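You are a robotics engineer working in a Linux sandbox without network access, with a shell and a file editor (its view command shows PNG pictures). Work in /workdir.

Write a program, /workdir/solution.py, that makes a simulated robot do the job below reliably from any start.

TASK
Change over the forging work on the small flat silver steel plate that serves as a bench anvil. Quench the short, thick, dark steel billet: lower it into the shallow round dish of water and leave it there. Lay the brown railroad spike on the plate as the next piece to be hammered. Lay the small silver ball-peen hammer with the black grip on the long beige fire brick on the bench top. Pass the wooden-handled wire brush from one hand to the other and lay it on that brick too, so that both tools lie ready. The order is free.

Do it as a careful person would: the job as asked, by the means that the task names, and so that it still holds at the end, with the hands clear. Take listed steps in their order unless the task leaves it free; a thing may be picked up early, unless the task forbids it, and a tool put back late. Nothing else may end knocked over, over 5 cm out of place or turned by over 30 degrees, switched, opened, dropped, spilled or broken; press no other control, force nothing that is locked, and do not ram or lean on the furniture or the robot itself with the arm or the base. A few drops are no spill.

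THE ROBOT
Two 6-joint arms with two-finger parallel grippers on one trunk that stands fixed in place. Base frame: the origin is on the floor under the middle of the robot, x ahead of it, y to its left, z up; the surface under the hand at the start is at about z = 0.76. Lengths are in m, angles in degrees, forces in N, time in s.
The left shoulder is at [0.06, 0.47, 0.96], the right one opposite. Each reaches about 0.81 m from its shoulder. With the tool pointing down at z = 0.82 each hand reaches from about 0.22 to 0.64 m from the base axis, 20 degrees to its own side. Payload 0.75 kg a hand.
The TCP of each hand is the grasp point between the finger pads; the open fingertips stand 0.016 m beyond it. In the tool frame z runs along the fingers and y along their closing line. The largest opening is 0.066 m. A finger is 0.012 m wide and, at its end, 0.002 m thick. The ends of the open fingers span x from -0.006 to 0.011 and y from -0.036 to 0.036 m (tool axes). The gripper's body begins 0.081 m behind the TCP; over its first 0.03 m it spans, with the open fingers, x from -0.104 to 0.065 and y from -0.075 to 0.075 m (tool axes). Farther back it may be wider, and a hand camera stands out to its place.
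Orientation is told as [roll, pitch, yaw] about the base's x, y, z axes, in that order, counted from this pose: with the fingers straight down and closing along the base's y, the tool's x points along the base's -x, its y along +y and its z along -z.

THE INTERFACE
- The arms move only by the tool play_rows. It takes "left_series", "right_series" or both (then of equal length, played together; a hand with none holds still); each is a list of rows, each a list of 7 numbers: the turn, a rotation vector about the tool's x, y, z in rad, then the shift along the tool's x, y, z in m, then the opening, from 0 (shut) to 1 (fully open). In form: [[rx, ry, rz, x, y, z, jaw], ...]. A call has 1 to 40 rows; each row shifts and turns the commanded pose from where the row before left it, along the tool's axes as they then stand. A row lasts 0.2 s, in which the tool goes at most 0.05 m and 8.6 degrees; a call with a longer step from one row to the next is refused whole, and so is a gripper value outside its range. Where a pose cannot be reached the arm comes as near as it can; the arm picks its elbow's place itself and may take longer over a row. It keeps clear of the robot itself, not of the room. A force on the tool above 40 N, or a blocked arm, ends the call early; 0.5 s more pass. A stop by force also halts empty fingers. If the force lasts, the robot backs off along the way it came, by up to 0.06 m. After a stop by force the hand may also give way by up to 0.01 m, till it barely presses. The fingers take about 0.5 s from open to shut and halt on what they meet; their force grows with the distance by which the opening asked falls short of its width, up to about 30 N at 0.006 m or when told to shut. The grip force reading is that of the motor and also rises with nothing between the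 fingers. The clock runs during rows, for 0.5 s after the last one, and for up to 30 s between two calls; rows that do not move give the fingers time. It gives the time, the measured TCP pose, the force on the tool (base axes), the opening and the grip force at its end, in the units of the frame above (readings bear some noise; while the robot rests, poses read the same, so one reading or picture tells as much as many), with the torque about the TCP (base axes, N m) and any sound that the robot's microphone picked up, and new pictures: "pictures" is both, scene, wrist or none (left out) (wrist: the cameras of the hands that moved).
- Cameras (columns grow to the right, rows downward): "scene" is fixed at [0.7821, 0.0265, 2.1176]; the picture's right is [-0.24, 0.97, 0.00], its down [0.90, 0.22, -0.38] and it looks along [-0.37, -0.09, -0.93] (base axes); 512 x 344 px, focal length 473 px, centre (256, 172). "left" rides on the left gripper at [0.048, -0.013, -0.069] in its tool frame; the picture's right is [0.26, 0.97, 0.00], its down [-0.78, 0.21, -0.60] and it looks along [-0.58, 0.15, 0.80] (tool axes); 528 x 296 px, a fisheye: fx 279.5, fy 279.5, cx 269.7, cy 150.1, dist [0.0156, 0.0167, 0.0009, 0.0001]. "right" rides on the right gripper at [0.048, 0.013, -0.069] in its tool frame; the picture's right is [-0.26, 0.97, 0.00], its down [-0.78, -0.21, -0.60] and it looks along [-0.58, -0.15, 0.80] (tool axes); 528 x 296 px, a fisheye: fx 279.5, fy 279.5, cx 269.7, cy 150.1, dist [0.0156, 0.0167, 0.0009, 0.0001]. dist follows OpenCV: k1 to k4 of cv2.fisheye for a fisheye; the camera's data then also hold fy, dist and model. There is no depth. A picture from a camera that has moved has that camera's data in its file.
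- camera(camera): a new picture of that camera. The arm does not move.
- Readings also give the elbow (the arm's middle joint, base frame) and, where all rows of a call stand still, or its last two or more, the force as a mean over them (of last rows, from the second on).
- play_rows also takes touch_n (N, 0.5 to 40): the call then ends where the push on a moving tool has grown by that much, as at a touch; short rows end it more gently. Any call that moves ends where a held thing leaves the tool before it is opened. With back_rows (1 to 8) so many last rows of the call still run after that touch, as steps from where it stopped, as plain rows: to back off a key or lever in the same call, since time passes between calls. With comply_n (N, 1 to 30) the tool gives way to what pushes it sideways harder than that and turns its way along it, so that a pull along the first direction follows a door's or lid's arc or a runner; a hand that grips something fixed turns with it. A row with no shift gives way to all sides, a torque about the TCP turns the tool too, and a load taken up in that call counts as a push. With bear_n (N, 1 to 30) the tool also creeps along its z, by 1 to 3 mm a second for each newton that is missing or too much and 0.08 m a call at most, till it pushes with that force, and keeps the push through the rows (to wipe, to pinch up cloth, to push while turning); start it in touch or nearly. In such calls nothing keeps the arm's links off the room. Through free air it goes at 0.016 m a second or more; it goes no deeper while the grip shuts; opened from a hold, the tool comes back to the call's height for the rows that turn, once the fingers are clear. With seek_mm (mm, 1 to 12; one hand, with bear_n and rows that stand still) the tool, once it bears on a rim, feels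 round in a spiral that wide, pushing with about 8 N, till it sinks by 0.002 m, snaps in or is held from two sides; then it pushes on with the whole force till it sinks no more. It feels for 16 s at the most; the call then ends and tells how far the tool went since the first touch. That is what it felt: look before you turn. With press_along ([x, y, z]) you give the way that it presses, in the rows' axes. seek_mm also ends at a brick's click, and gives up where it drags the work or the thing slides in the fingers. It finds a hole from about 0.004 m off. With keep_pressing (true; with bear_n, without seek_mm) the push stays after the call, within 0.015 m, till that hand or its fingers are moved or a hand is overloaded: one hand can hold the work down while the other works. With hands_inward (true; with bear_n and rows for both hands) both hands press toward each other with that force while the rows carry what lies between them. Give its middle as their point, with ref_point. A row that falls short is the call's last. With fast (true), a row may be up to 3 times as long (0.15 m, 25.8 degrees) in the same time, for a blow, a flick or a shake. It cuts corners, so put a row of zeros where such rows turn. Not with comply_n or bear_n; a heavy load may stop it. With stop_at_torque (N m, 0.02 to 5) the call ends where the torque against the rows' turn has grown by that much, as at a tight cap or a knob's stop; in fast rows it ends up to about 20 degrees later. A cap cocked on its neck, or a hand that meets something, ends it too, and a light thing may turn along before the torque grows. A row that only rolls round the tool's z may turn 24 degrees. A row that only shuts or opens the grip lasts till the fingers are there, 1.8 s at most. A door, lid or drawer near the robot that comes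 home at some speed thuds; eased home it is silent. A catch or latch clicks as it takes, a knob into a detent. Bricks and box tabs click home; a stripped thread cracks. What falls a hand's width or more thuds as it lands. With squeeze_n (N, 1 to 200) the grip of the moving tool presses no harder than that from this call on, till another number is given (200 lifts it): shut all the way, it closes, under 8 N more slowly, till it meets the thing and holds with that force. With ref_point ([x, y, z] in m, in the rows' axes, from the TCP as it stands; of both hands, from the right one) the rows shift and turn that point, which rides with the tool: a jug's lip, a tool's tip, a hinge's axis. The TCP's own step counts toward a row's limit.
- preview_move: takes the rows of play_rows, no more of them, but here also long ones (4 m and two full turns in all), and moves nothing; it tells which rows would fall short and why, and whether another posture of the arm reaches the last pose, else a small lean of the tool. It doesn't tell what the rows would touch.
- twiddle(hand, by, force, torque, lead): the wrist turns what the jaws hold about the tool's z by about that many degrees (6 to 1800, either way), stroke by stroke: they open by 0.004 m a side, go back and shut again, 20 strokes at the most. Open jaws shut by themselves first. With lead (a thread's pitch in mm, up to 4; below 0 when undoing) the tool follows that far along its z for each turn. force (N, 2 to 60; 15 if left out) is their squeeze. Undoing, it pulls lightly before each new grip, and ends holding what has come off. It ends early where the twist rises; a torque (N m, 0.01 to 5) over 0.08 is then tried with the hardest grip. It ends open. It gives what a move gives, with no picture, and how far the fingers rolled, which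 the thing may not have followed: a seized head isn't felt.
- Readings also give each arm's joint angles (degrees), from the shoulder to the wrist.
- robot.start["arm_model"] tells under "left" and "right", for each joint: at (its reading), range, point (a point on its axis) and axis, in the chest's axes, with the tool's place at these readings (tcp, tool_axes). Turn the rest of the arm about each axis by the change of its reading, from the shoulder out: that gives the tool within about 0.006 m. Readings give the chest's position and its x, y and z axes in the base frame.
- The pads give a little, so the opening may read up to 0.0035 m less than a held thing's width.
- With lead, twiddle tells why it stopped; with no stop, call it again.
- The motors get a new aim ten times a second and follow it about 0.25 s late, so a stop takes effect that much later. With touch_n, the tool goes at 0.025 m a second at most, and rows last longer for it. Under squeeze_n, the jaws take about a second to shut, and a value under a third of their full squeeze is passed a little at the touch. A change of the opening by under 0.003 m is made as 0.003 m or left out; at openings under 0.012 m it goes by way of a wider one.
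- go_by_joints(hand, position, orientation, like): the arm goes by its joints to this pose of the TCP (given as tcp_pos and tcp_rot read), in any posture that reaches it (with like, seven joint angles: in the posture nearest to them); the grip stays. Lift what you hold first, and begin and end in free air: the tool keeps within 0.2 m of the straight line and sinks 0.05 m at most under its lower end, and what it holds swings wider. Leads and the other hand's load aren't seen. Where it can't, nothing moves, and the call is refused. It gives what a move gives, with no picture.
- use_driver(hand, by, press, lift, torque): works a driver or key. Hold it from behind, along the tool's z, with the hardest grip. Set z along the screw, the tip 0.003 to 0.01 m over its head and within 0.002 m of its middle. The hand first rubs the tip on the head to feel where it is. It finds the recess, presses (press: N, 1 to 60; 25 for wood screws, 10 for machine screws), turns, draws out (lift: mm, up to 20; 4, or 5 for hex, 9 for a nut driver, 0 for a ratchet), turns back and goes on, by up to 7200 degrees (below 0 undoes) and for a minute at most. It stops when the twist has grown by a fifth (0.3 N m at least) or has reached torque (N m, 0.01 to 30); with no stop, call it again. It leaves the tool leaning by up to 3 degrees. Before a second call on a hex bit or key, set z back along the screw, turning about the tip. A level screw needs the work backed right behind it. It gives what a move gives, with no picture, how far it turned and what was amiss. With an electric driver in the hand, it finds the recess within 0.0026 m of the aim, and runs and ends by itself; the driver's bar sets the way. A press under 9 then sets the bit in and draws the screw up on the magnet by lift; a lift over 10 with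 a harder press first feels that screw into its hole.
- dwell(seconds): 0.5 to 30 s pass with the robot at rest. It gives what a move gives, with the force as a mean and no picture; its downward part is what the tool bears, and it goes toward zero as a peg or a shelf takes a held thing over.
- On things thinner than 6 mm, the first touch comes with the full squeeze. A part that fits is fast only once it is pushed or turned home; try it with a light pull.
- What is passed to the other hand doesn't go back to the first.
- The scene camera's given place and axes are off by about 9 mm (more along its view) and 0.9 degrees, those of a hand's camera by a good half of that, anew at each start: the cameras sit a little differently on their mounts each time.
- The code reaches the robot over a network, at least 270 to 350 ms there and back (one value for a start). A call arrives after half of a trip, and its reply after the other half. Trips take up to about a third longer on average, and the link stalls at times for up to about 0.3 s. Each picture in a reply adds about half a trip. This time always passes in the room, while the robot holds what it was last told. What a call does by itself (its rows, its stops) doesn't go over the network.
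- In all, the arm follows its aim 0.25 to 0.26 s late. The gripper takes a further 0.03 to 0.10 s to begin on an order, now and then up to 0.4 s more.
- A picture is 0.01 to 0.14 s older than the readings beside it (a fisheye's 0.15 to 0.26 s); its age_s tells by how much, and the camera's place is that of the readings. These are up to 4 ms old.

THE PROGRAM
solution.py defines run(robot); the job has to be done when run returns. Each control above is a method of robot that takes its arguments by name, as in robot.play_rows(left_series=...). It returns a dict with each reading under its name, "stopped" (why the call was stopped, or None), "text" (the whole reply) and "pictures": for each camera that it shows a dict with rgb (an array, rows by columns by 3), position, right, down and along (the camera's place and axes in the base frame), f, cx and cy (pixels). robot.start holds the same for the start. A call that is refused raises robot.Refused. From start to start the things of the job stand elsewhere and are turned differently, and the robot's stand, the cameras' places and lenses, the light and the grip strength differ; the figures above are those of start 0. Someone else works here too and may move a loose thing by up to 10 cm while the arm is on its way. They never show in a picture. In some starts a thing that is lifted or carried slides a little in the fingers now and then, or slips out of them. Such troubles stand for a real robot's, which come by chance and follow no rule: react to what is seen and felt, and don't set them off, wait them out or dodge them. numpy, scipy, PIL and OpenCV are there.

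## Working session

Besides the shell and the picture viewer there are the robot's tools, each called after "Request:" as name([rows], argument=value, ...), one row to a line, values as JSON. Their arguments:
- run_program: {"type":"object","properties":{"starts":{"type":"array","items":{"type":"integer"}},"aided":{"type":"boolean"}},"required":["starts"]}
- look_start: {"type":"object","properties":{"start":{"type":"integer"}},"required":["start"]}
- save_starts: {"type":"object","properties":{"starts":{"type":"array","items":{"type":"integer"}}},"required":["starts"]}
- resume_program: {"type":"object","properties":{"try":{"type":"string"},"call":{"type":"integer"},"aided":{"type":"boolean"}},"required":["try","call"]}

Start 0 reads:
t: 0.0
left_tcp_pos: [0.3363, 0.1097, 0.9862]
left_tcp_rot: [0.7, 0.5, -0.1]
left_wrist_force: [0.5, -0.6, 0.7]
left_ft_torque: [0.05, 0.03, 0.02]
left_grip_width: 0.066
left_grasp_force: 0.0
left_joint angles: [52.5, 20.1, 0.0, 76.6, 0.0, 84.1, 52.4]
left_elbow: [0.1571, 0.3439, 1.2209]
right_tcp_pos: [0.3077, -0.1753, 1.0606]
right_tcp_rot: [-0.4, 0.4, 0.0]
right_wrist_force: [-0.1, -0.2, 0.1]
right_ft_torque: [-0.02, 0.01, 0.01]
right_grip_width: 0.066
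right_grasp_force: 0.0
right_joint angles: [49.9, 5.3, 0.0, 83.3, 0.0, 92.0, 49.9]
right_elbow: [0.116, -0.4031, 1.2529]
chest position: [-0.0001, 0.0001, 0.9599]
chest axes: [[1.0, -0.0002, 0.0], [0.0002, 1.0, 0.0], [0.0, 0.0, 1.0]]
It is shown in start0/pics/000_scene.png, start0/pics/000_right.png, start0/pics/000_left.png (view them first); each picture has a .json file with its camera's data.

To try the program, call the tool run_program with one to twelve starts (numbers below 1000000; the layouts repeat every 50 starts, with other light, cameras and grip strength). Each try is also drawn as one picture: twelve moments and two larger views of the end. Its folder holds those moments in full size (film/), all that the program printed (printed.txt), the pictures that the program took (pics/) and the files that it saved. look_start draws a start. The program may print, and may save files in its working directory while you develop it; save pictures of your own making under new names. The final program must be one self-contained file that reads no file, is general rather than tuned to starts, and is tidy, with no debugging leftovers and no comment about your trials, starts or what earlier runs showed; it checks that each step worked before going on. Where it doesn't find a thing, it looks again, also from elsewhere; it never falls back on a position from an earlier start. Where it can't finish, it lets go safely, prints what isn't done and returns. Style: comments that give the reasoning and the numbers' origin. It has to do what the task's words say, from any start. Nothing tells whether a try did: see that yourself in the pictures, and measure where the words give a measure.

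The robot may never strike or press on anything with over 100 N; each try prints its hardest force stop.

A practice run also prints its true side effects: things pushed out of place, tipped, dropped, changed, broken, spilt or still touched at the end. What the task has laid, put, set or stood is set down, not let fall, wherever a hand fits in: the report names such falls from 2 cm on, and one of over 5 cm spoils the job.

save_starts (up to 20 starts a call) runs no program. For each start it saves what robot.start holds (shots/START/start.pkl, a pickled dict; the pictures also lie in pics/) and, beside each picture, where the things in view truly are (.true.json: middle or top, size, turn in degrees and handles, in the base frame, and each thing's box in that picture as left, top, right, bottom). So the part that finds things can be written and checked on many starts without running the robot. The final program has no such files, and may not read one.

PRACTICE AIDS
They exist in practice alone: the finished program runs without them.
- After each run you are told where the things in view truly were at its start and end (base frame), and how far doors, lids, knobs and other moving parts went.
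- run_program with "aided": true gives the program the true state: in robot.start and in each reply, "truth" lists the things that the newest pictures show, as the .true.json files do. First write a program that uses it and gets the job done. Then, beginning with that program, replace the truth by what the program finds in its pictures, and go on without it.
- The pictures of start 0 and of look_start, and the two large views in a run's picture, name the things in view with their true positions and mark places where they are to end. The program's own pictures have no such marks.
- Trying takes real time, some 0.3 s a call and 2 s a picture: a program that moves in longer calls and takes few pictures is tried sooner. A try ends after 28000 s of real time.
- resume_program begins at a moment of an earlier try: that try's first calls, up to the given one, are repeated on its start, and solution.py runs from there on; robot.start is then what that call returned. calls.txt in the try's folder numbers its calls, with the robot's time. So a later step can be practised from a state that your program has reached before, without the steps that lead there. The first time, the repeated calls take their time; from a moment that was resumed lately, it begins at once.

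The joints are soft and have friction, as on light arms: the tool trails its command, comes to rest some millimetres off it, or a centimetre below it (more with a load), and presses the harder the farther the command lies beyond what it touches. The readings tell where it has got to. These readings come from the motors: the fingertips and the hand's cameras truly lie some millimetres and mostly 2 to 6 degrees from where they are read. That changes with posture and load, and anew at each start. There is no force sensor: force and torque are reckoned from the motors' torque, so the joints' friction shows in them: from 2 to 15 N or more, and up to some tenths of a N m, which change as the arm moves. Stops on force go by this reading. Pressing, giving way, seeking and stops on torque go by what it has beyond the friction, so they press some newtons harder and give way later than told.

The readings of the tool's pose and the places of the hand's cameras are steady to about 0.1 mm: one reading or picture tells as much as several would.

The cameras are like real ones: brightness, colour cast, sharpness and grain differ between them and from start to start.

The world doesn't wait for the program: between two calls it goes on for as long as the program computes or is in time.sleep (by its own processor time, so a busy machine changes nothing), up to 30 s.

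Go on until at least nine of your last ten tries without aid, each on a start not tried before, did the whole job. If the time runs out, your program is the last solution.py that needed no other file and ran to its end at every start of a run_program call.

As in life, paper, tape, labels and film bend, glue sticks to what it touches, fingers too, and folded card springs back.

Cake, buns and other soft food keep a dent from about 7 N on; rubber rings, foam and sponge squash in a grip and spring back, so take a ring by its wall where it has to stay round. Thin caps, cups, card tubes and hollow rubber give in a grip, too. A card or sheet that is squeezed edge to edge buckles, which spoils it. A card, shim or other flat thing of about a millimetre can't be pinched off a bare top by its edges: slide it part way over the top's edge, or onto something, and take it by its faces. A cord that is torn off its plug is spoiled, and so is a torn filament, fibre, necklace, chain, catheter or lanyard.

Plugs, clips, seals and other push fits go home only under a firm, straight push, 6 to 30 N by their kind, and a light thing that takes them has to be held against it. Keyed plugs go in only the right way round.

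```bash
cd /workdir; ls -laR . | head -60; cat start0/pics/*.json; nproc; free -g; python3 -V; pip list 2>/dev/null
```

```text
.:
total 16
drwxr-xr-x  4 agent agent 4096 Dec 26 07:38 .
drwxr-xr-x 22 root  root  4096 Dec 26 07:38 ..
drwxr-xr-x  2 agent agent 4096 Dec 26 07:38 pics
drwxr-xr-x  3 agent agent 4096 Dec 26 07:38 start0

./pics:
total 8
drwxr-xr-x 2 agent agent 4096 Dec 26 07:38 .
drwxr-xr-x 4 agent agent 4096 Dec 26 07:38 ..

./start0:
total 12
drwxr-xr-x 3 agent agent 4096 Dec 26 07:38 .
drwxr-xr-x 4 agent agent 4096 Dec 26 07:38 ..
drwxr-xr-x 2 agent agent 4096 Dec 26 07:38 pics

./start0/pics:
total 748
drwxr-xr-x 2 agent agent   4096 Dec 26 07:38 .
drwxr-xr-x 3 agent agent   4096 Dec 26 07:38 ..
-rw-r--r-- 1 agent agent    271 Jan  1  1970 000_left.json
-rw-r--r-- 1 agent agent 220539 Jan  1  1970 000_left.png
-rw-r--r-- 1 agent agent    273 Jan  1  1970 000_right.json
-rw-r--r-- 1 agent agent 251153 Jan  1  1970 000_right.png
-rw-r--r-- 1 agent agent    197 Jan  1  1970 000_scene.json
-rw-r--r-- 1 agent agent 266265 Jan  1  1970 000_scene.png
{"position": [0.2908, 0.0959, 1.0564], "right": [-0.2545, 0.967, 0.0132], "down": [0.7806, 0.1974, 0.593], "along": [0.5708, 0.1612, -0.8051], "f": 279.5, "cx": 269.7, "cy": 150.1, "fy": 279.5, "dist": [0.0156, 0.0167, 0.0009, 0.0001], "model": "fisheye", "age_s": 0.191}{"position": [0.2607, -0.1623, 1.1296], "right": [0.2567, 0.9664, -0.0088], "down": [0.779, -0.2015, 0.5937], "along": [0.572, -0.1593, -0.8046], "f": 279.5, "cx": 269.7, "cy": 150.1, "fy": 279.5, "dist": [0.0156, 0.0167, 0.0009, 0.0001], "model": "fisheye", "age_s": 0.17}{"position": [0.7821, 0.0265, 2.1176], "right": [-0.2366, 0.9716, 0.0], "down": [0.8987, 0.2189, -0.3799], "along": [-0.3691, -0.0899, -0.925], "f": 472.6, "cx": 256.0, "cy": 172.0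, "age_s": 0.026}2
               total        used        free      shared  buff/cache   available
Mem:               3           0           3           0           0           3
Swap:              0           0           0
Python 3.13.15
```

View /workdir/start0/pics/000_scene.png

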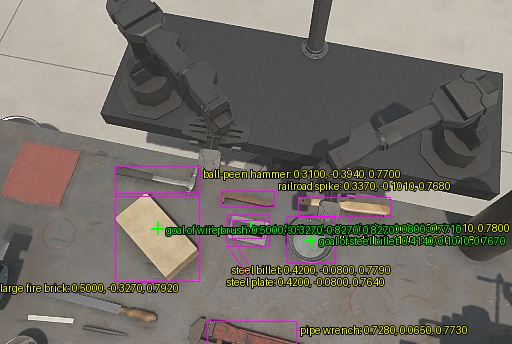

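View /workdir/start0/pics/000_left.png

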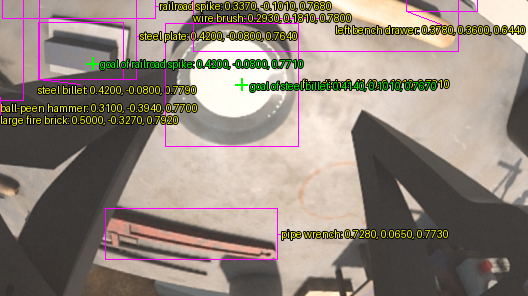

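View /workdir/start0/pics/000_right.png

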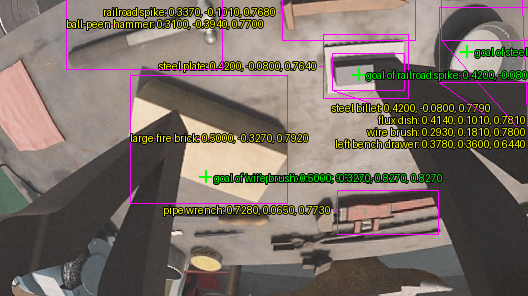

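Request:
save_starts(starts=[0,1,2,3,4,5,6,7,8,9,10,11,12,13,14,15,16,17,18,19])

```text
shots/0: start.pkl, pics/000_scene.true.json, pics/000_right.true.json, pics/000_left.true.json
shots/1: start.pkl, pics/000_scene.true.json, pics/000_right.true.json, pics/000_left.true.json
shots/2: start.pkl, pics/000_scene.true.json, pics/000_right.true.json, pics/000_left.true.json
shots/3: start.pkl, pics/000_scene.true.json, pics/000_right.true.json, pics/000_left.true.json
shots/4: start.pkl, pics/000_scene.true.json, pics/000_right.true.json, pics/000_left.true.json
shots/5: start.pkl, pics/000_scene.true.json, pics/000_right.true.json, pics/000_left.true.json
shots/6: start.pkl, pics/000_scene.true.json, pics/000_right.true.json, pics/000_left.true.json
shots/7: start.pkl, pics/000_scene.true.json, pics/000_right.true.json, pics/000_left.true.json
shots/8: start.pkl, pics/000_scene.true.json, pics/000_right.true.json, pics/000_left.true.json
shots/9: start.pkl, pics/000_scene.true.json, pics/000_right.true.json, pics/000_left.true.json
shots/10: start.pkl, pics/000_scene.true.json, pics/000_right.true.json, pics/000_left.true.json
shots/11: start.pkl, pics/000_scene.true.json, pics/000_right.true.json, pics/000_left.true.json
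shots/12: start.pkl, pics/000_scene.true.json, pics/000_right.true.json, pics/000_left.true.json
shots/13: start.pkl, pics/000_scene.true.json, pics/000_right.true.json, pics/000_left.true.json
shots/14: start.pkl, pics/000_scene.true.json, pics/000_right.true.json, pics/000_left.true.json
shots/15: start.pkl, pics/000_scene.true.json, pics/000_right.true.json, pics/000_left.true.json
shots/16: start.pkl, pics/000_scene.true.json, pics/000_right.true.json, pics/000_left.true.json
shots/17: start.pkl, pics/000_scene.true.json, pics/000_right.true.json, pics/000_left.true.json
shots/18: start.pkl, pics/000_scene.true.json, pics/000_right.true.json, pics/000_left.true.json
shots/19: start.pkl, pics/000_scene.true.json, pics/000_right.true.json, pics/000_left.true.json
```

```bash
cd /workdir; ls -R shots | head -40; cat shots/0/pics/*.true.json; python3 -c "
import numpy, scipy, cv2, PIL; print(numpy.__version__, scipy.__version__, cv2.__version__, PIL.__version__)"; python3 -c "import torch"; python3 -c "import sklearn"; python3 -c "import matplotlib"; which gcc g++ cc
```

```text
shots:
0
1
10
11
12
13
14
15
16
17
18
19
2
3
4
5
6
7
8
9

shots/0:
pics
start.pkl

shots/0/pics:
000_left.json
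000_left.png
000_left.true.json
000_right.json
000_right.png
000_right.true.json
000_scene.json
000_scene.png
000_scene.true.json

shots/1:
pics
start.pkl
{"time_s": 0.0, "things": [{"name": "steel billet", "centre": [0.42, -0.08, 0.779], "size": [0.09, 0.028, 0.022], "yaw": -90.0, "tilt": 0, "foot_top_z": [0.768, 0.79], "box": [38, 22, 123, 79]}, {"name": "flux dish", "centre": [0.414, 0.101, 0.781], "size": [0.136, 0.133, 0.041], "yaw": 93.0, "tilt": 0, "foot_top_z": [0.76, 0.801], "box": [165, 23, 298, 146]}, {"name": "railroad spike", "centre": [0.337, -0.101, 0.768], "size": [0.162, 0.038, 0.016], "yaw": -90.0, "tilt": 0, "foot_top_z": [0.76, 0.776], "box": [2, -79, 155, 18]}, {"name": "steel plate", "centre": [0.42, -0.08, 0.764], "size": [0.11, 0.07, 0.008], "yaw": -90.0, "tilt": 0, "foot_top_z": [0.76, 0.768], "box": [39, -1, 136, 79]}, {"name": "ball-peen hammer", "centre": [0.31, -0.394, 0.77], "size": [0.251, 0.021, 0.095], "yaw": -90.0, "tilt": 91, "foot_top_z": [0.757, 0.782], "handles": [[0.323, -0.46, 0.77]], "box": [-41, -60, -10, -5]}, {"name": "large fire brick", "centre": [0.5, -0.327, 0.792], "size": [0.228, 0.114, 0.064], "yaw": -124.0, "tilt": 0, "foot_top_z": [0.76, 0.824], "box": [-61, -2, 23, 100]}, {"name": "wire brush", "centre": [0.293, 0.181, 0.78], "size": [0.266, 0.03, 0.04], "yaw": 96.0, "tilt": 0, "foot_top_z": [0.76, 0.8], "handles": [[0.301, 0.105, 0.793]], "box": [193, -40, 458, 51]}, {"name": "left bench drawer", "centre": [0.378, 0.36, 0.644], "handles": [[0.204, 0.36, 0.66]], "moves": "slides", "axis": [-1.0, 0.0, 0.0], "now": 0.0, "shut_open": [0.0, 0.33], "box": [406, -38, 477, 11]}, {"name": "pipe wrench", "centre": [0.728, 0.065, 0.773], "size": [0.37, 0.083, 0.03], "yaw": -90.0, "tilt": 5, "foot_top_z": [0.752, 0.794], "handles":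 [[0.713, -0.06, 0.774]], "box": [105, 208, 277, 259]}]}{"time_s": 0.0, "things": [{"name": "steel billet", "centre": [0.42, -0.08, 0.779], "size": [0.09, 0.028, 0.022], "yaw": -90.0, "tilt": 0, "foot_top_z": [0.768, 0.79], "box": [332, 53, 404, 90]}, {"name": "flux dish", "centre": [0.414, 0.101, 0.781], "size": [0.136, 0.133, 0.041], "yaw": 93.0, "tilt": 0, "foot_top_z": [0.76, 0.801], "box": [439, 7, 529, 82]}, {"name": "railroad spike", "centre": [0.337, -0.101, 0.768], "size": [0.162, 0.038, 0.016], "yaw": -90.0, "tilt": 0, "foot_top_z": [0.76, 0.776], "box": [282, -13, 415, 40]}, {"name": "steel plate", "centre": [0.42, -0.08, 0.764], "size": [0.11, 0.07, 0.008], "yaw": -90.0, "tilt": 0, "foot_top_z": [0.76, 0.768], "box": [323, 34, 408, 98]}, {"name": "ball-peen hammer", "centre": [0.31, -0.394, 0.77], "size": [0.251, 0.021, 0.095], "yaw": -90.0, "tilt": 91, "foot_top_z": [0.757, 0.782], "handles": [[0.323, -0.46, 0.77]], "box": [66, -28, 222, 69]}, {"name": "large fire brick", "centre": [0.5, -0.327, 0.792], "size": [0.228, 0.114, 0.064], "yaw": -124.0, "tilt": 0, "foot_top_z": [0.76, 0.824], "box": [130, 75, 287, 203]}, {"name": "wire brush", "centre": [0.293, 0.181, 0.78], "size": [0.266, 0.03, 0.04], "yaw": 96.0, "tilt": 0, "foot_top_z": [0.76, 0.8], "handles": [[0.301, 0.105, 0.793]], "box": [441, -79, 591, 40]}, {"name": "left bench drawer", "centre": [0.378, 0.36, 0.644], "handles": [[0.204, 0.36, 0.66]], "moves": "slides", "axis": [-1.0, 0.0, 0.0], "now": 0.0, "shut_open": [0.0, 0.33], "box": [520, -85, 568, -41]}, {"name": "pipe wrench", "centre": [0.728, 0.065, 0.773], "size": [0.37, 0.083, 0.03], "yaw": -90.0, "tilt": 5, "foot_top_z": [0.752, 0.794], "handles": [[0.713, -0.06, 0.774]], "box": [337, 190, 438, 234]}]}{"time_s": 0.0, "things": [{"name": "steel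 billet", "centre": [0.42, -0.08, 0.779], "size": [0.09, 0.028, 0.022], "yaw": -90.0, "tilt": 0, "foot_top_z": [0.768, 0.79], "box": [232, 220, 264, 238]}, {"name": "flux dish", "centre": [0.414, 0.101, 0.781], "size": [0.136, 0.133, 0.041], "yaw": 93.0, "tilt": 0, "foot_top_z": [0.76, 0.801], "box": [287, 216, 335, 263]}, {"name": "railroad spike", "centre": [0.337, -0.101, 0.768], "size": [0.162, 0.038, 0.016], "yaw": -90.0, "tilt": 0, "foot_top_z": [0.76, 0.776], "box": [221, 191, 274, 207]}, {"name": "steel plate", "centre": [0.42, -0.08, 0.764], "size": [0.11, 0.07, 0.008], "yaw": -90.0, "tilt": 0, "foot_top_z": [0.76, 0.768], "box": [227, 215, 269, 246]}, {"name": "ball-peen hammer", "centre": [0.31, -0.394, 0.77], "size": [0.251, 0.021, 0.095], "yaw": -90.0, "tilt": 91, "foot_top_z": [0.757, 0.782], "handles": [[0.323, -0.46, 0.77]], "box": [115, 166, 199, 196]}, {"name": "large fire brick", "centre": [0.5, -0.327, 0.792], "size": [0.228, 0.114, 0.064], "yaw": -124.0, "tilt": 0, "foot_top_z": [0.76, 0.824], "box": [115, 193, 199, 281]}, {"name": "wire brush", "centre": [0.293, 0.181, 0.78], "size": [0.266, 0.03, 0.04], "yaw": 96.0, "tilt": 0, "foot_top_z": [0.76, 0.8], "handles": [[0.301, 0.105, 0.793]], "box": [298, 197, 390, 217]}, {"name": "left bench drawer", "centre": [0.378, 0.36, 0.644], "handles": [[0.204, 0.36, 0.66]], "moves": "slides", "axis": [-1.0, 0.0, 0.0], "now": 0.0, "shut_open": [0.0, 0.33]}, {"name": "pipe wrench", "centre": [0.728, 0.065, 0.773], "size": [0.37, 0.083, 0.03], "yaw": -90.0, "tilt": 5, "foot_top_z": [0.752, 0.794], "handles": [[0.713, -0.06, 0.774]], "box": [207, 321, 296, 344]}]}2.3.5 1.16.1 4.12.0 12.3.0Traceback (most recent call last):
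  File "<string>", line 1, in <module>
    import torch
ModuleNotFoundError: No module named 'torch'
Traceback (most recent call last):
  File "<string>", line 1, in <module>
    import sklearn
ModuleNotFoundError: No module named 'sklearn'
Traceback (most recent call last):
  File "<string>", line 1, in <module>
    import matplotlib
ModuleNotFoundError: No module named 'matplotlib'
which: no gcc in (/usr/local/sbin:/usr/local/bin:/usr/sbin:/usr/bin:/sbin:/bin)
which: no g++ in (/usr/local/sbin:/usr/local/bin:/usr/sbin:/usr/bin:/sbin:/bin)
which: no cc in (/usr/local/sbin:/usr/local/bin:/usr/sbin:/usr/bin:/sbin:/bin)
```

Request:
save_starts(starts=[20,21,22,23,24,25,26,27,28,29,30,31,32,33,34,35,36,37,38,39])

```text
shots/20: start.pkl, pics/000_scene.true.json, pics/000_right.true.json, pics/000_left.true.json
shots/21: start.pkl, pics/000_scene.true.json, pics/000_right.true.json, pics/000_left.true.json
shots/22: start.pkl, pics/000_scene.true.json, pics/000_right.true.json, pics/000_left.true.json
shots/23: start.pkl, pics/000_scene.true.json, pics/000_right.true.json, pics/000_left.true.json
shots/24: start.pkl, pics/000_scene.true.json, pics/000_right.true.json, pics/000_left.true.json
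shots/25: start.pkl, pics/000_scene.true.json, pics/000_right.true.json, pics/000_left.true.json
shots/26: start.pkl, pics/000_scene.true.json, pics/000_right.true.json, pics/000_left.true.json
shots/27: start.pkl, pics/000_scene.true.json, pics/000_right.true.json, pics/000_left.true.json
shots/28: start.pkl, pics/000_scene.true.json, pics/000_right.true.json, pics/000_left.true.json
shots/29: start.pkl, pics/000_scene.true.json, pics/000_right.true.json, pics/000_left.true.json
shots/30: start.pkl, pics/000_scene.true.json, pics/000_right.true.json, pics/000_left.true.json
shots/31: start.pkl, pics/000_scene.true.json, pics/000_right.true.json, pics/000_left.true.json
shots/32: start.pkl, pics/000_scene.true.json, pics/000_right.true.json, pics/000_left.true.json
shots/33: start.pkl, pics/000_scene.true.json, pics/000_right.true.json, pics/000_left.true.json
shots/34: start.pkl, pics/000_scene.true.json, pics/000_right.true.json, pics/000_left.true.json
shots/35: start.pkl, pics/000_scene.true.json, pics/000_right.true.json, pics/000_left.true.json
shots/36: start.pkl, pics/000_scene.true.json, pics/000_right.true.json, pics/000_left.true.json
shots/37: start.pkl, pics/000_scene.true.json, pics/000_right.true.json, pics/000_left.true.json
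shots/38: start.pkl, pics/000_scene.true.json, pics/000_right.true.json, pics/000_left.true.json
shots/39: start.pkl, pics/000_scene.true.json, pics/000_right.true.json, pics/000_left.true.json
```

```bash
cd /workdir; mkdir -p dev; cat > dev/sheet.py <<'E'
import sys, cv2, numpy as np
def sheet(files, out, cols=3, scale=1.0, labels=None):
    ims=[]
    for i,f in enumerate(files):
        im=cv2.imread(f) if isinstance(f,str) else f
        im=cv2.resize(im,None,fx=scale,fy=scale,interpolation=cv2.INTER_CUBIC)
        cv2.putText(im,str(labels[i] if labels else i),(5,18),0,0.6,(0,255,255),2)
        ims.append(im)
    h=max(i.shape[0] for i in ims); w=max(i.shape[1] for i in ims)
    rows=(len(ims)+cols-1)//cols
    S=np.zeros((rows*h,cols*w,3),np.uint8)
    for k,im in enumerate(ims):
        S[k//cols*h:k//cols*h+im.shape[0],k%cols*w:k%cols*w+im.shape[1]]=im
    cv2.imwrite(out,S)
if __name__=='__main__':
    sheet([f'shots/{i}/pics/000_scene.png' for i in range(12)],'dev/s0.png',labels=list(range(12)))
E
python3 dev/sheet.py; python3 - <<'E'
import pickle, pprint
s=pickle.load(open('shots/0/start.pkl','rb'))
for k,v in s.items():
    if k=='pictures': 
        for c,p in v.items(): print(c,{a:(b if a!='rgb' else b.shape) for a,b in p.items()})
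    else: print(k, v)
E
```

```text
stopped None
text t: 0.0
left_tcp_pos: [0.3363, 0.1097, 0.9862]
left_tcp_rot: [0.7, 0.5, -0.1]
left_wrist_force: [0.5, -0.6, 0.7]
left_ft_torque: [0.05, 0.03, 0.02]
left_grip_width: 0.066
left_grasp_force: 0.0
left_joint angles: [52.5, 20.1, 0.0, 76.6, 0.0, 84.1, 52.4]
left_elbow: [0.1571, 0.3439, 1.2209]
right_tcp_pos: [0.3077, -0.1753, 1.0606]
right_tcp_rot: [-0.4, 0.4, 0.0]
right_wrist_force: [-0.1, -0.2, 0.1]
right_ft_torque: [-0.02, 0.01, 0.01]
right_grip_width: 0.066
right_grasp_force: 0.0
right_joint angles: [49.9, 5.3, 0.0, 83.3, 0.0, 92.0, 49.9]
right_elbow: [0.116, -0.4031, 1.2529]
chest position: [-0.0001, 0.0001, 0.9599]
chest axes: [[1.0, -0.0002, 0.0], [0.0002, 1.0, 0.0], [0.0, 0.0, 1.0]]
t 0.0
left_tcp_pos [0.3363, 0.1097, 0.9862]
left_tcp_rot [0.7, 0.5, -0.1]
left_wrist_force [0.5, -0.6, 0.7]
left_ft_torque [0.05, 0.03, 0.02]
left_grip_width 0.066
left_grasp_force 0.0
left_joint angles [52.5, 20.1, 0.0, 76.6, 0.0, 84.1, 52.4]
left_elbow [0.1571, 0.3439, 1.2209]
right_tcp_pos [0.3077, -0.1753, 1.0606]
right_tcp_rot [-0.4, 0.4, 0.0]
right_wrist_force [-0.1, -0.2, 0.1]
right_ft_torque [-0.02, 0.01, 0.01]
right_grip_width 0.066
right_grasp_force 0.0
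right_joint angles [49.9, 5.3, 0.0, 83.3, 0.0, 92.0, 49.9]
right_elbow [0.116, -0.4031, 1.2529]
chest position [-0.0001, 0.0001, 0.9599]
chest axes [[1.0, -0.0002, 0.0], [0.0002, 1.0, 0.0], [0.0, 0.0, 1.0]]
scene {'position': array([0.7821, 0.0265, 2.1176]), 'right': array([-0.2366,  0.9716,  0.    ]), 'down': array([ 0.8987,  0.2189, -0.3799]), 'along': array([-0.3691, -0.0899, -0.925 ]), 'f': 472.6, 'cx': 256.0, 'cy': 172.0, 'age_s': 0.026, 'rgb': (344, 512, 3)}
right {'position': array([ 0.2607, -0.1623,  1.1296]), 'right': array([ 0.2567,  0.9664, -0.0088]), 'down': array([ 0.779 , -0.2015,  0.5937]), 'along': array([ 0.572 , -0.1593, -0.8046]), 'f': 279.5, 'cx': 269.7, 'cy': 150.1, 'fy': 279.5, 'dist': array([0.0156, 0.0167, 0.0009, 0.0001]), 'model': 'fisheye', 'age_s': 0.17, 'rgb': (296, 528, 3)}
left {'position': array([0.2908, 0.0959, 1.0564]), 'right': array([-0.2545,  0.967 ,  0.0132]), 'down': array([0.7806, 0.1974, 0.593 ]), 'along': array([ 0.5708,  0.1612, -0.8051]), 'f': 279.5, 'cx': 269.7, 'cy': 150.1, 'fy': 279.5, 'dist': array([0.0156, 0.0167, 0.0009, 0.0001]), 'model': 'fisheye', 'age_s': 0.191, 'rgb': (296, 528, 3)}
arm_model {'left': {'at': [52.51, 20.11, 0.0, 76.62, 0.0, 84.12, 52.4], 'range': [[-175.0, 175.0], [-104.0, 70.0], [0.0, 0.0], [2.0, 178.0], [-175.0, 175.0], [-105.0, 126.0], [-175.0, 175.0]], 'point': [[0.06, 0.47, -0.048], [0.06, 0.47, 0.0], [0.06, 0.47, 0.0], [0.1568, 0.3438, 0.2612], [0.2777, 0.1862, 0.2378], [0.3382, 0.1074, 0.226], [0.3372, 0.1086, 0.1213]], 'axis': [[0.0, 0.0, -1.0], [0.7934, 0.6087, 0.0], [0.0, 0.0, 0.0], [0.7934, 0.6087, 0.0], [-0.6045, 0.7879, 0.1173], [0.7934, 0.6087, -0.0001], [0.0092, -0.0119, 0.9999]], 'slides': [False, False, False, False, False, False, False], 'tcp': [0.3364, 0.1098, 0.0263], 'tool_axes':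 [[-1.0, 0.0009, 0.0084], [0.001, 0.9999, 0.0119], [-0.0084, 0.0119, -0.9999]]}, 'right': {'at': [49.94, 5.32, 0.0, 83.29, 0.03, 91.99, 49.91], 'range': [[-175.0, 175.0], [-104.0, 70.0], [0.0, 0.0], [2.0, 178.0], [-175.0, 175.0], [-105.0, 126.0], [-175.0, 175.0]], 'point': [[0.06, -0.47, -0.0481], [0.06, -0.47, 0.0], [0.06, -0.47, 0.0], [0.1161, -0.4033, 0.2932], [0.2447, -0.2503, 0.298], [0.3091, -0.1738, 0.3005], [0.3083, -0.1746, 0.1957]], 'axis': [[0.0, 0.0, 1.0], [-0.7654, 0.6435, 0.0], [0.0, 0.0, 0.0], [-0.7654, 0.6435, 0.0], [0.6433, 0.7652, 0.0242], [-0.7654, 0.6435, 0.0004], [-0.007, -0.0077, -0.9999]], 'slides': [False, False, False, False, False, False, False], 'tcp': [0.3077, -0.1753, 0.1007], 'tool_axes': [[-1.0, 0.0003, 0.0062], [0.0002, 1.0, -0.0077], [-0.0062, -0.0077, -1.0]]}}
```

View /workdir/dev/s0.png

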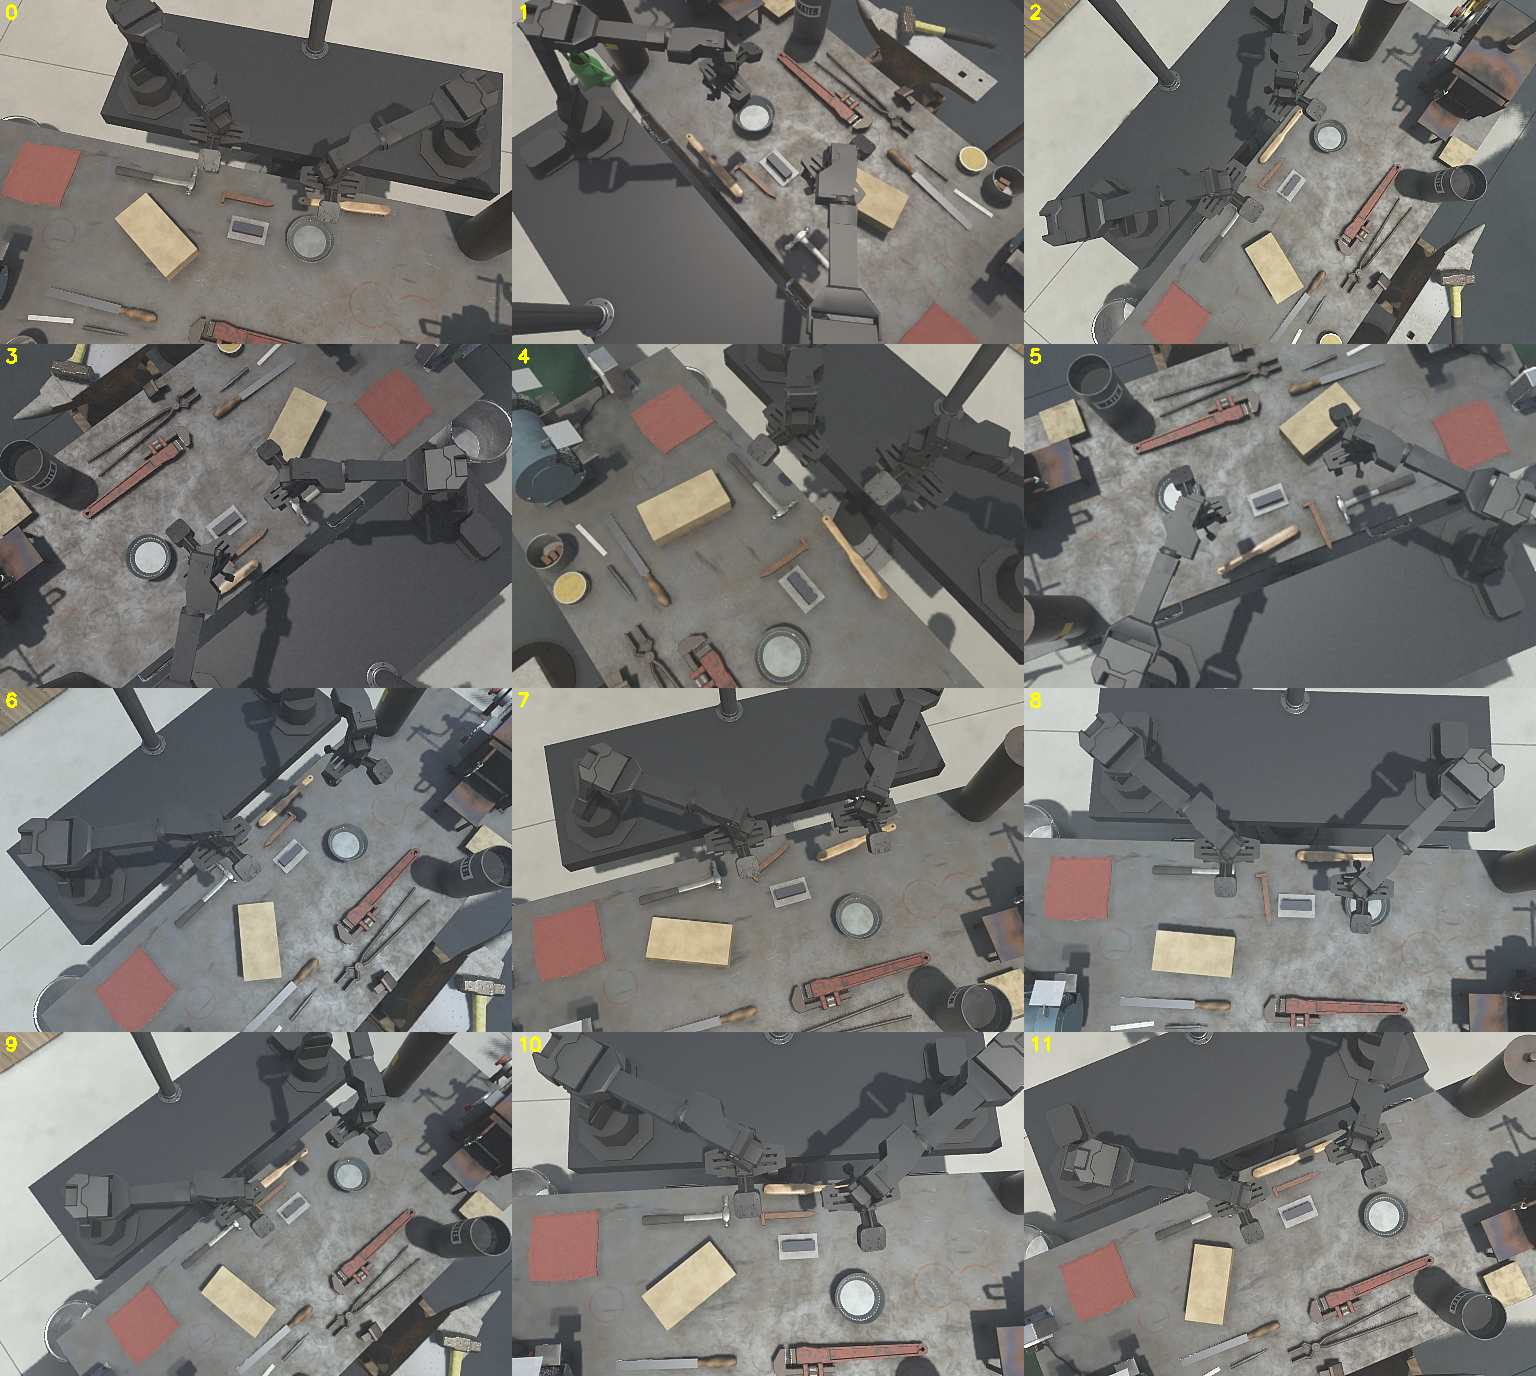

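```bash
cd /workdir; cat > dev/truth.py <<'E'
import json, pickle, numpy as np, glob, os
def truth(s):
    T={}
    for c in ('scene','left','right'):
        for t in json.load(open(f'/workdir/shots/{s}/pics/000_{c}.true.json'))['things']:
            T.setdefault(t['name'],t)
    return T
def start(s): return pickle.load(open(f'/workdir/shots/{s}/start.pkl','rb'))
if __name__=='__main__':
    names=set()
    for s in range(40): names|=set(truth(s))
    print(names)
    for n in ['steel billet','steel plate','flux dish','railroad spike','ball-peen hammer','large fire brick','wire brush']:
        print(n)
        for s in range(40):
            t=truth(s).get(n)
            if t is None: print(s,None); continue
            print(s,t['centre'],t['size'] if s<6 else '',t['yaw'],t['tilt'],t['foot_top_z'],t.get('handles','')) if n in('wire brush',) or s<14 else None
E
python3 dev/truth.py; python3 - <<'E'
import sys; sys.path.insert(0,'/workdir/dev')
from truth import *
for n in ['steel billet','steel plate','flux dish','railroad spike','ball-peen hammer','large fire brick','wire brush','pipe wrench']:
    A=np.array([truth(s)[n]['centre']+truth(s)[n]['size']+[truth(s)[n]['yaw']] for s in range(40) if n in truth(s)])
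    print(n,len(A),A.min(0),A.max(0))
for s in range(14):
    S=start(s); p=S['pictures']['scene']; print(s,p['position'],p['f'],S['left_tcp_pos'],S['right_tcp_pos'],S['chest position'], S['pictures']['left']['f'])
E
```

```text
{'steel plate', 'wrench jaw', 'railroad spike', 'hand file', 'large fire brick', 'wrench nut', 'oil quench can', 'steel lid', 'flux dish', 'wire brush', 'pipe wrench', 'right bench drawer', 'left bench drawer', 'ball-peen hammer', 'steel billet'}
steel billet
0 [0.42, -0.08, 0.779] [0.09, 0.028, 0.022] -90.0 0 [0.768, 0.79] 
1 [0.42, 0.02, 0.779] [0.09, 0.028, 0.022] -90.0 0 [0.768, 0.79] 
2 [0.42, -0.03, 0.779] [0.09, 0.028, 0.022] -90.0 0 [0.768, 0.79] 
3 [0.42, 0.07, 0.779] [0.09, 0.028, 0.022] -90.0 0 [0.768, 0.79] 
4 [0.47, 0.12, 0.779] [0.09, 0.028, 0.022] -90.0 0 [0.768, 0.79] 
5 [0.42, 0.02, 0.779] [0.09, 0.028, 0.022] -90.0 0 [0.768, 0.79] 
6 [0.42, 0.07, 0.779]  -90.0 0 [0.768, 0.79] 
7 [0.42, 0.02, 0.779]  -90.0 0 [0.768, 0.79] 
8 [0.42, 0.02, 0.779]  -90.0 0 [0.768, 0.79] 
9 [0.42, 0.07, 0.779]  -90.0 0 [0.768, 0.79] 
10 [0.42, 0.02, 0.779]  -90.0 0 [0.768, 0.79] 
11 [0.42, 0.07, 0.779]  -90.0 0 [0.768, 0.79] 
12 [0.42, 0.07, 0.779]  -90.0 0 [0.768, 0.79] 
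13 [0.42, -0.03, 0.779]  -90.0 0 [0.768, 0.79] 
steel plate
0 [0.42, -0.08, 0.764] [0.11, 0.07, 0.008] -90.0 0 [0.76, 0.768] 
1 [0.42, 0.02, 0.764] [0.11, 0.07, 0.008] -90.0 0 [0.76, 0.768] 
2 [0.42, -0.03, 0.764] [0.11, 0.07, 0.008] -90.0 0 [0.76, 0.768] 
3 [0.42, 0.07, 0.764] [0.11, 0.07, 0.008] -90.0 0 [0.76, 0.768] 
4 [0.47, 0.12, 0.764] [0.11, 0.07, 0.008] -90.0 0 [0.76, 0.768] 
5 [0.42, 0.02, 0.764] [0.11, 0.07, 0.008] -90.0 0 [0.76, 0.768] 
6 [0.42, 0.07, 0.764]  -90.0 0 [0.76, 0.768] 
7 [0.42, 0.02, 0.764]  -90.0 0 [0.76, 0.768] 
8 [0.42, 0.02, 0.764]  -90.0 0 [0.76, 0.768] 
9 [0.42, 0.07, 0.764]  -90.0 0 [0.76, 0.768] 
10 [0.42, 0.02, 0.764]  -90.0 0 [0.76, 0.768] 
11 [0.42, 0.07, 0.764]  -90.0 0 [0.76, 0.768] 
12 [0.42, 0.07, 0.764]  -90.0 0 [0.76, 0.768] 
13 [0.42, -0.03, 0.764]  -90.0 0 [0.76, 0.768] 
flux dish
0 [0.414, 0.101, 0.781] [0.136, 0.133, 0.041] 93.0 0 [0.76, 0.801] 
1 [0.478, 0.206, 0.781] [0.136, 0.133, 0.041] 127.0 0 [0.76, 0.801] 
2 [0.425, 0.22, 0.781] [0.136, 0.133, 0.041] 7.0 0 [0.76, 0.801] 
3 [0.485, 0.315, 0.781] [0.136, 0.133, 0.041] -179.0 0 [0.76, 0.801] 
4 [0.618, 0.215, 0.781] [0.136, 0.133, 0.041] -98.0 0 [0.76, 0.801] 
5 [0.528, 0.265, 0.781] [0.136, 0.133, 0.041] -115.0 0 [0.76, 0.801] 
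6 [0.527, 0.237, 0.781]  78.0 0 [0.76, 0.801] 
7 [0.552, 0.187, 0.781]  119.0 0 [0.76, 0.801] 
8 [0.413, 0.23, 0.781]  -157.0 0 [0.76, 0.801] 
9 [0.468, 0.313, 0.781]  -89.0 0 [0.76, 0.801] 
10 [0.57, 0.174, 0.781]  -172.0 0 [0.76, 0.801] 
11 [0.536, 0.312, 0.781]  -27.0 0 [0.76, 0.801] 
12 [0.568, 0.27, 0.781]  145.0 0 [0.76, 0.801] 
13 [0.498, 0.13, 0.781]  -76.0 0 [0.76, 0.801] 
railroad spike
0 [0.337, -0.101, 0.768] [0.162, 0.038, 0.016] -90.0 0 [0.76, 0.776] 
1 [0.332, 0.031, 0.768] [0.162, 0.038, 0.016] 94.0 0 [0.76, 0.776] 
2 [0.335, -0.031, 0.768] [0.162, 0.038, 0.016] -93.0 0 [0.76, 0.776] 
3 [0.321, 0.059, 0.768] [0.162, 0.038, 0.016] 91.0 0 [0.76, 0.776] 
4 [0.456, 0.027, 0.768] [0.162, 0.038, 0.016] 176.0 0 [0.76, 0.776] 
5 [0.289, -0.091, 0.768] [0.162, 0.038, 0.016] 2.0 0 [0.76, 0.776] 
6 [0.323, 0.109, 0.768]  93.0 0 [0.76, 0.776] 
7 [0.313, -0.005, 0.768]  -64.0 0 [0.76, 0.776] 
8 [0.404, -0.078, 0.768]  -172.0 0 [0.76, 0.776] 
9 [0.337, 0.049, 0.768]  -90.0 0 [0.76, 0.776] 
10 [0.337, -0.001, 0.768]  -90.0 0 [0.76, 0.776] 
11 [0.339, 0.103, 0.768]  -90.0 0 [0.76, 0.776] 
12 [0.337, 0.049, 0.768]  -90.0 0 [0.76, 0.776] 
13 [0.337, -0.051, 0.768]  -90.0 0 [0.76, 0.776] 
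ball-peen hammer
0 [0.31, -0.394, 0.77] [0.251, 0.021, 0.095] -90.0 91 [0.757, 0.782] [[0.323, -0.46, 0.77]]
1 [0.31, -0.294, 0.77] [0.251, 0.021, 0.095] -90.0 91 [0.757, 0.782] [[0.323, -0.36, 0.77]]
2 [0.31, -0.344, 0.77] [0.251, 0.021, 0.095] -90.0 91 [0.757, 0.782] [[0.323, -0.41, 0.77]]
3 [0.31, -0.244, 0.77] [0.251, 0.021, 0.095] -90.0 91 [0.757, 0.782] [[0.323, -0.31, 0.77]]
4 [0.36, -0.194, 0.77] [0.251, 0.021, 0.095] -90.0 91 [0.757, 0.782] [[0.373, -0.26, 0.77]]
5 [0.31, -0.294, 0.77] [0.251, 0.021, 0.095] -90.0 91 [0.757, 0.782] [[0.323, -0.36, 0.77]]
6 [0.31, -0.244, 0.77]  -90.0 91 [0.757, 0.782] [[0.323, -0.31, 0.77]]
7 [0.31, -0.294, 0.77]  -90.0 91 [0.757, 0.782] [[0.323, -0.36, 0.77]]
8 [0.31, -0.294, 0.77]  -90.0 91 [0.757, 0.782] [[0.323, -0.36, 0.77]]
9 [0.31, -0.244, 0.77]  -90.0 91 [0.757, 0.782] [[0.323, -0.31, 0.77]]
10 [0.31, -0.294, 0.77]  -90.0 91 [0.757, 0.782] [[0.323, -0.36, 0.77]]
11 [0.31, -0.244, 0.77]  -90.0 91 [0.757, 0.782] [[0.323, -0.31, 0.77]]
12 [0.31, -0.244, 0.77]  -90.0 91 [0.757, 0.782] [[0.323, -0.31, 0.77]]
13 [0.31, -0.344, 0.77]  -90.0 91 [0.757, 0.782] [[0.323, -0.41, 0.77]]
large fire brick
0 [0.5, -0.327, 0.792] [0.228, 0.114, 0.064] -124.0 0 [0.76, 0.824] 
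1 [0.535, -0.214, 0.792] [0.228, 0.114, 0.064] 106.0 0 [0.76, 0.824] 
2 [0.55, -0.313, 0.792] [0.228, 0.114, 0.064] -21.0 0 [0.76, 0.824] 
3 [0.52, -0.283, 0.792] [0.228, 0.114, 0.064] -66.0 0 [0.76, 0.824] 
4 [0.576, -0.252, 0.792] [0.228, 0.114, 0.064] -9.0 0 [0.76, 0.824] 
5 [0.585, -0.213, 0.792] [0.228, 0.114, 0.064] -72.0 0 [0.76, 0.824] 
6 [0.545, -0.207, 0.792]  141.0 0 [0.76, 0.824] 
7 [0.49, -0.297, 0.792]  -112.0 0 [0.76, 0.824] 
8 [0.567, -0.274, 0.792]  -94.0 0 [0.76, 0.824] 
9 [0.536, -0.29, 0.792]  -169.0 0 [0.76, 0.824] 
10 [0.508, -0.28, 0.792]  126.0 0 [0.76, 0.824] 
11 [0.519, -0.263, 0.792]  -30.0 0 [0.76, 0.824] 
12 [0.568, -0.246, 0.792]  -92.0 0 [0.76, 0.824] 
13 [0.496, -0.296, 0.792]  -117.0 0 [0.76, 0.824] 
wire brush
0 [0.293, 0.181, 0.78] [0.266, 0.03, 0.04] 96.0 0 [0.76, 0.8] [[0.301, 0.105, 0.793]]
1 [0.27, 0.15, 0.78] [0.266, 0.03, 0.04] -90.0 0 [0.76, 0.8] [[0.27, 0.226, 0.793]]
2 [0.27, 0.1, 0.78] [0.266, 0.03, 0.04] -90.0 0 [0.76, 0.8] [[0.27, 0.176, 0.793]]
3 [0.27, 0.2, 0.78] [0.266, 0.03, 0.04] -90.0 0 [0.76, 0.8] [[0.27, 0.276, 0.793]]
4 [0.31, 0.145, 0.78] [0.266, 0.03, 0.04] 84.0 0 [0.76, 0.8] [[0.302, 0.069, 0.793]]
5 [0.286, 0.101, 0.78] [0.266, 0.03, 0.04] -81.0 0 [0.76, 0.8] [[0.275, 0.176, 0.793]]
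6 [0.27, 0.2, 0.78]  -90.0 0 [0.76, 0.8] [[0.27, 0.276, 0.793]]
7 [0.33, 0.258, 0.78]  -83.0 0 [0.76, 0.8] [[0.32, 0.333, 0.793]]
8 [0.27, 0.15, 0.78]  -90.0 0 [0.76, 0.8] [[0.27, 0.226, 0.793]]
9 [0.287, 0.119, 0.78]  -91.0 0 [0.76, 0.8] [[0.289, 0.195, 0.793]]
10 [0.26, 0.064, 0.78]  -92.0 0 [0.76, 0.8] [[0.263, 0.14, 0.793]]
11 [0.264, 0.117, 0.78]  -91.0 0 [0.76, 0.8] [[0.265, 0.193, 0.793]]
12 [0.316, 0.307, 0.78]  -40.0 0 [0.76, 0.8] [[0.257, 0.355, 0.793]]
13 [0.27, 0.1, 0.78]  -90.0 0 [0.76, 0.8] [[0.27, 0.176, 0.793]]
14 [0.361, 0.241, 0.78]  57.0 0 [0.76, 0.8] [[0.32, 0.177, 0.793]]
15 [0.27, 0.05, 0.78]  -90.0 0 [0.76, 0.8] [[0.27, 0.126, 0.793]]
16 [0.249, 0.102, 0.78]  -89.0 0 [0.76, 0.8] [[0.248, 0.178, 0.793]]
17 [0.265, 0.183, 0.78]  84.0 0 [0.76, 0.8] [[0.257, 0.107, 0.793]]
18 [0.283, 0.282, 0.78]  63.0 0 [0.76, 0.8] [[0.248, 0.214, 0.793]]
19 [0.27, 0.1, 0.78]  -90.0 0 [0.76, 0.8] [[0.27, 0.176, 0.793]]
20 [0.27, 0.15, 0.78]  -90.0 0 [0.76, 0.8] [[0.27, 0.226, 0.793]]
21 [0.27, 0.15, 0.78]  -90.0 0 [0.76, 0.8] [[0.27, 0.226, 0.793]]
22 [0.288, 0.214, 0.78]  76.0 0 [0.76, 0.8] [[0.269, 0.14, 0.793]]
23 [0.313, 0.082, 0.78]  -87.0 0 [0.76, 0.8] [[0.31, 0.158, 0.793]]
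24 [0.299, 0.271, 0.78]  90.0 0 [0.76, 0.8] [[0.299, 0.195, 0.793]]
25 [0.254, 0.222, 0.78]  -92.0 0 [0.76, 0.8] [[0.257, 0.298, 0.793]]
26 [0.305, 0.164, 0.78]  -80.0 0 [0.76, 0.8] [[0.292, 0.239, 0.793]]
27 [0.307, 0.14, 0.78]  100.0 0 [0.76, 0.8] [[0.32, 0.065, 0.793]]
28 [0.314, 0.193, 0.78]  -88.0 0 [0.76, 0.8] [[0.311, 0.269, 0.793]]
29 [0.303, 0.178, 0.78]  123.0 0 [0.76, 0.8] [[0.344, 0.114, 0.793]]
30 [0.267, 0.15, 0.78]  89.0 0 [0.76, 0.8] [[0.266, 0.074, 0.793]]
31 [0.258, 0.053, 0.78]  90.0 0 [0.76, 0.8] [[0.258, -0.023, 0.793]]
32 [0.284, 0.288, 0.78]  -116.0 0 [0.76, 0.8] [[0.318, 0.356, 0.793]]
33 [0.249, 0.192, 0.78]  88.0 0 [0.76, 0.8] [[0.246, 0.116, 0.793]]
34 [0.25, 0.186, 0.78]  84.0 0 [0.76, 0.8] [[0.242, 0.11, 0.793]]
35 [0.263, 0.232, 0.78]  102.0 0 [0.76, 0.8] [[0.278, 0.158, 0.793]]
36 [0.268, 0.101, 0.78]  -89.0 0 [0.76, 0.8] [[0.267, 0.177, 0.793]]
37 [0.313, 0.069, 0.78]  78.0 0 [0.76, 0.8] [[0.297, -0.005, 0.793]]
38 [0.254, 0.272, 0.78]  85.0 0 [0.76, 0.8] [[0.248, 0.196, 0.793]]
39 [0.319, 0.183, 0.78]  86.0 0 [0.76, 0.8] [[0.314, 0.107, 0.793]]
steel billet 40 [ 4.20e-01 -8.00e-02  7.79e-01  9.00e-02  2.80e-02  2.20e-02 -9.00e+01] [ 4.70e-01  1.20e-01  7.79e-01  9.00e-02  2.80e-02  2.20e-02 -9.00e+01]
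steel plate 40 [ 4.20e-01 -8.00e-02  7.64e-01  1.10e-01  7.00e-02  8.00e-03 -9.00e+01] [ 4.70e-01  1.20e-01  7.64e-01  1.10e-01  7.00e-02  8.00e-03 -9.00e+01]
flux dish 40 [ 3.90e-01  7.10e-02  7.81e-01  1.36e-01  1.33e-01  4.10e-02 -1.80e+02] [6.18e-01 3.75e-01 7.81e-01 1.36e-01 1.33e-01 4.10e-02 1.64e+02]
railroad spike 40 [ 2.75e-01 -1.68e-01  7.68e-01  1.62e-01  3.80e-02  1.60e-02 -1.72e+02] [4.56e-01 1.09e-01 7.68e-01 1.62e-01 3.80e-02 1.60e-02 1.79e+02]
ball-peen hammer 40 [ 3.10e-01 -3.94e-01  7.70e-01  2.51e-01  2.10e-02  9.50e-02 -9.00e+01] [ 3.60e-01 -1.94e-01  7.70e-01  2.51e-01  2.10e-02  9.50e-02 -9.00e+01]
large fire brick 40 [ 4.46e-01 -3.62e-01  7.92e-01  2.28e-01  1.14e-01  6.40e-02 -1.69e+02] [ 5.95e-01 -1.78e-01  7.92e-01  2.28e-01  1.14e-01  6.40e-02  1.78e+02]
wire brush 40 [ 2.49e-01  5.00e-02  7.80e-01  2.66e-01  3.00e-02  4.00e-02 -1.16e+02] [3.61e-01 3.07e-01 7.80e-01 2.66e-01 3.00e-02 4.00e-02 1.23e+02]
pipe wrench 17 [ 7.28e-01  6.50e-02  7.73e-01  3.70e-01  8.30e-02  3.00e-02 -9.00e+01] [ 7.28e-01  2.15e-01  7.73e-01  3.70e-01  8.30e-02  3.00e-02 -9.00e+01]
0 [0.7821 0.0265 2.1176] 472.6 [0.3363, 0.1097, 0.9862] [0.3077, -0.1753, 1.0606] [-0.0001, 0.0001, 0.9599] 279.5
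1 [ 0.1072 -0.2814  1.758 ] 346.4 [0.3765, 0.1823, 0.987] [0.3857, -0.1609, 0.9872] [0.0001, -0.0002, 0.9601] 279.5
2 [ 0.4388 -0.1469  1.853 ] 274.9 [0.2662, 0.1157, 1.0688] [0.3002, -0.1874, 1.1159] [-0.0, 0.0001, 0.9599] 279.5
3 [0.2008 0.1246 2.2338] 472.6 [0.3111, 0.1701, 1.0981] [0.3403, -0.0973, 1.0453] [-0.0001, 0.0, 0.9598] 279.5
4 [0.6653 0.2005 1.7703] 387.1 [0.2612, 0.1271, 1.0931] [0.3411, -0.0949, 1.0472] [-0.0, -0.0, 0.9599] 279.5
5 [0.1327 0.0924 2.1664] 472.6 [0.3667, 0.2024, 1.0358] [0.374, -0.187, 1.0197] [0.0, 0.0, 0.9601] 279.5
6 [ 0.5527 -0.2063  1.8022] 305.1 [0.3835, 0.2691, 1.021] [0.3327, -0.1219, 1.0514] [0.0002, 0.0001, 0.96] 279.5
7 [ 0.7563 -0.1547  2.1471] 472.6 [0.369, 0.1968, 1.0364] [0.339, -0.1009, 1.0353] [0.0, 0.0001, 0.96] 279.5
8 [ 0.5033 -0.0457  2.1968] 472.6 [0.3852, 0.1637, 0.9873] [0.3157, -0.1608, 1.0445] [0.0001, 0.0, 0.96] 279.5
9 [ 0.4998 -0.1867  1.8548] 302.4 [0.3715, 0.2565, 1.0346] [0.3392, -0.1028, 1.0085] [0.0001, 0.0, 0.9602] 279.5
10 [ 0.4706 -0.0748  1.8254] 372.1 [0.3365, 0.1112, 1.0233] [0.2721, -0.1011, 1.0588] [-0.0001, 0.0, 0.9603] 279.5
11 [ 4.7460e-01 -2.1000e-03  2.2401e+00] 472.6 [0.3422, 0.2402, 1.0882] [0.3474, -0.068, 1.0349] [0.0, -0.0001, 0.9601] 279.5
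12 [ 0.5901 -0.0111  2.1925] 472.6 [0.3417, 0.2411, 1.0682] [0.2872, -0.0433, 1.0631] [0.0001, 0.0001, 0.96] 279.5
13 [ 0.3808 -0.1029  1.8196] 404.3 [0.3352, 0.1116, 0.9872] [0.3209, -0.1505, 1.0549] [0.0001, 0.0001, 0.96] 279.5
```

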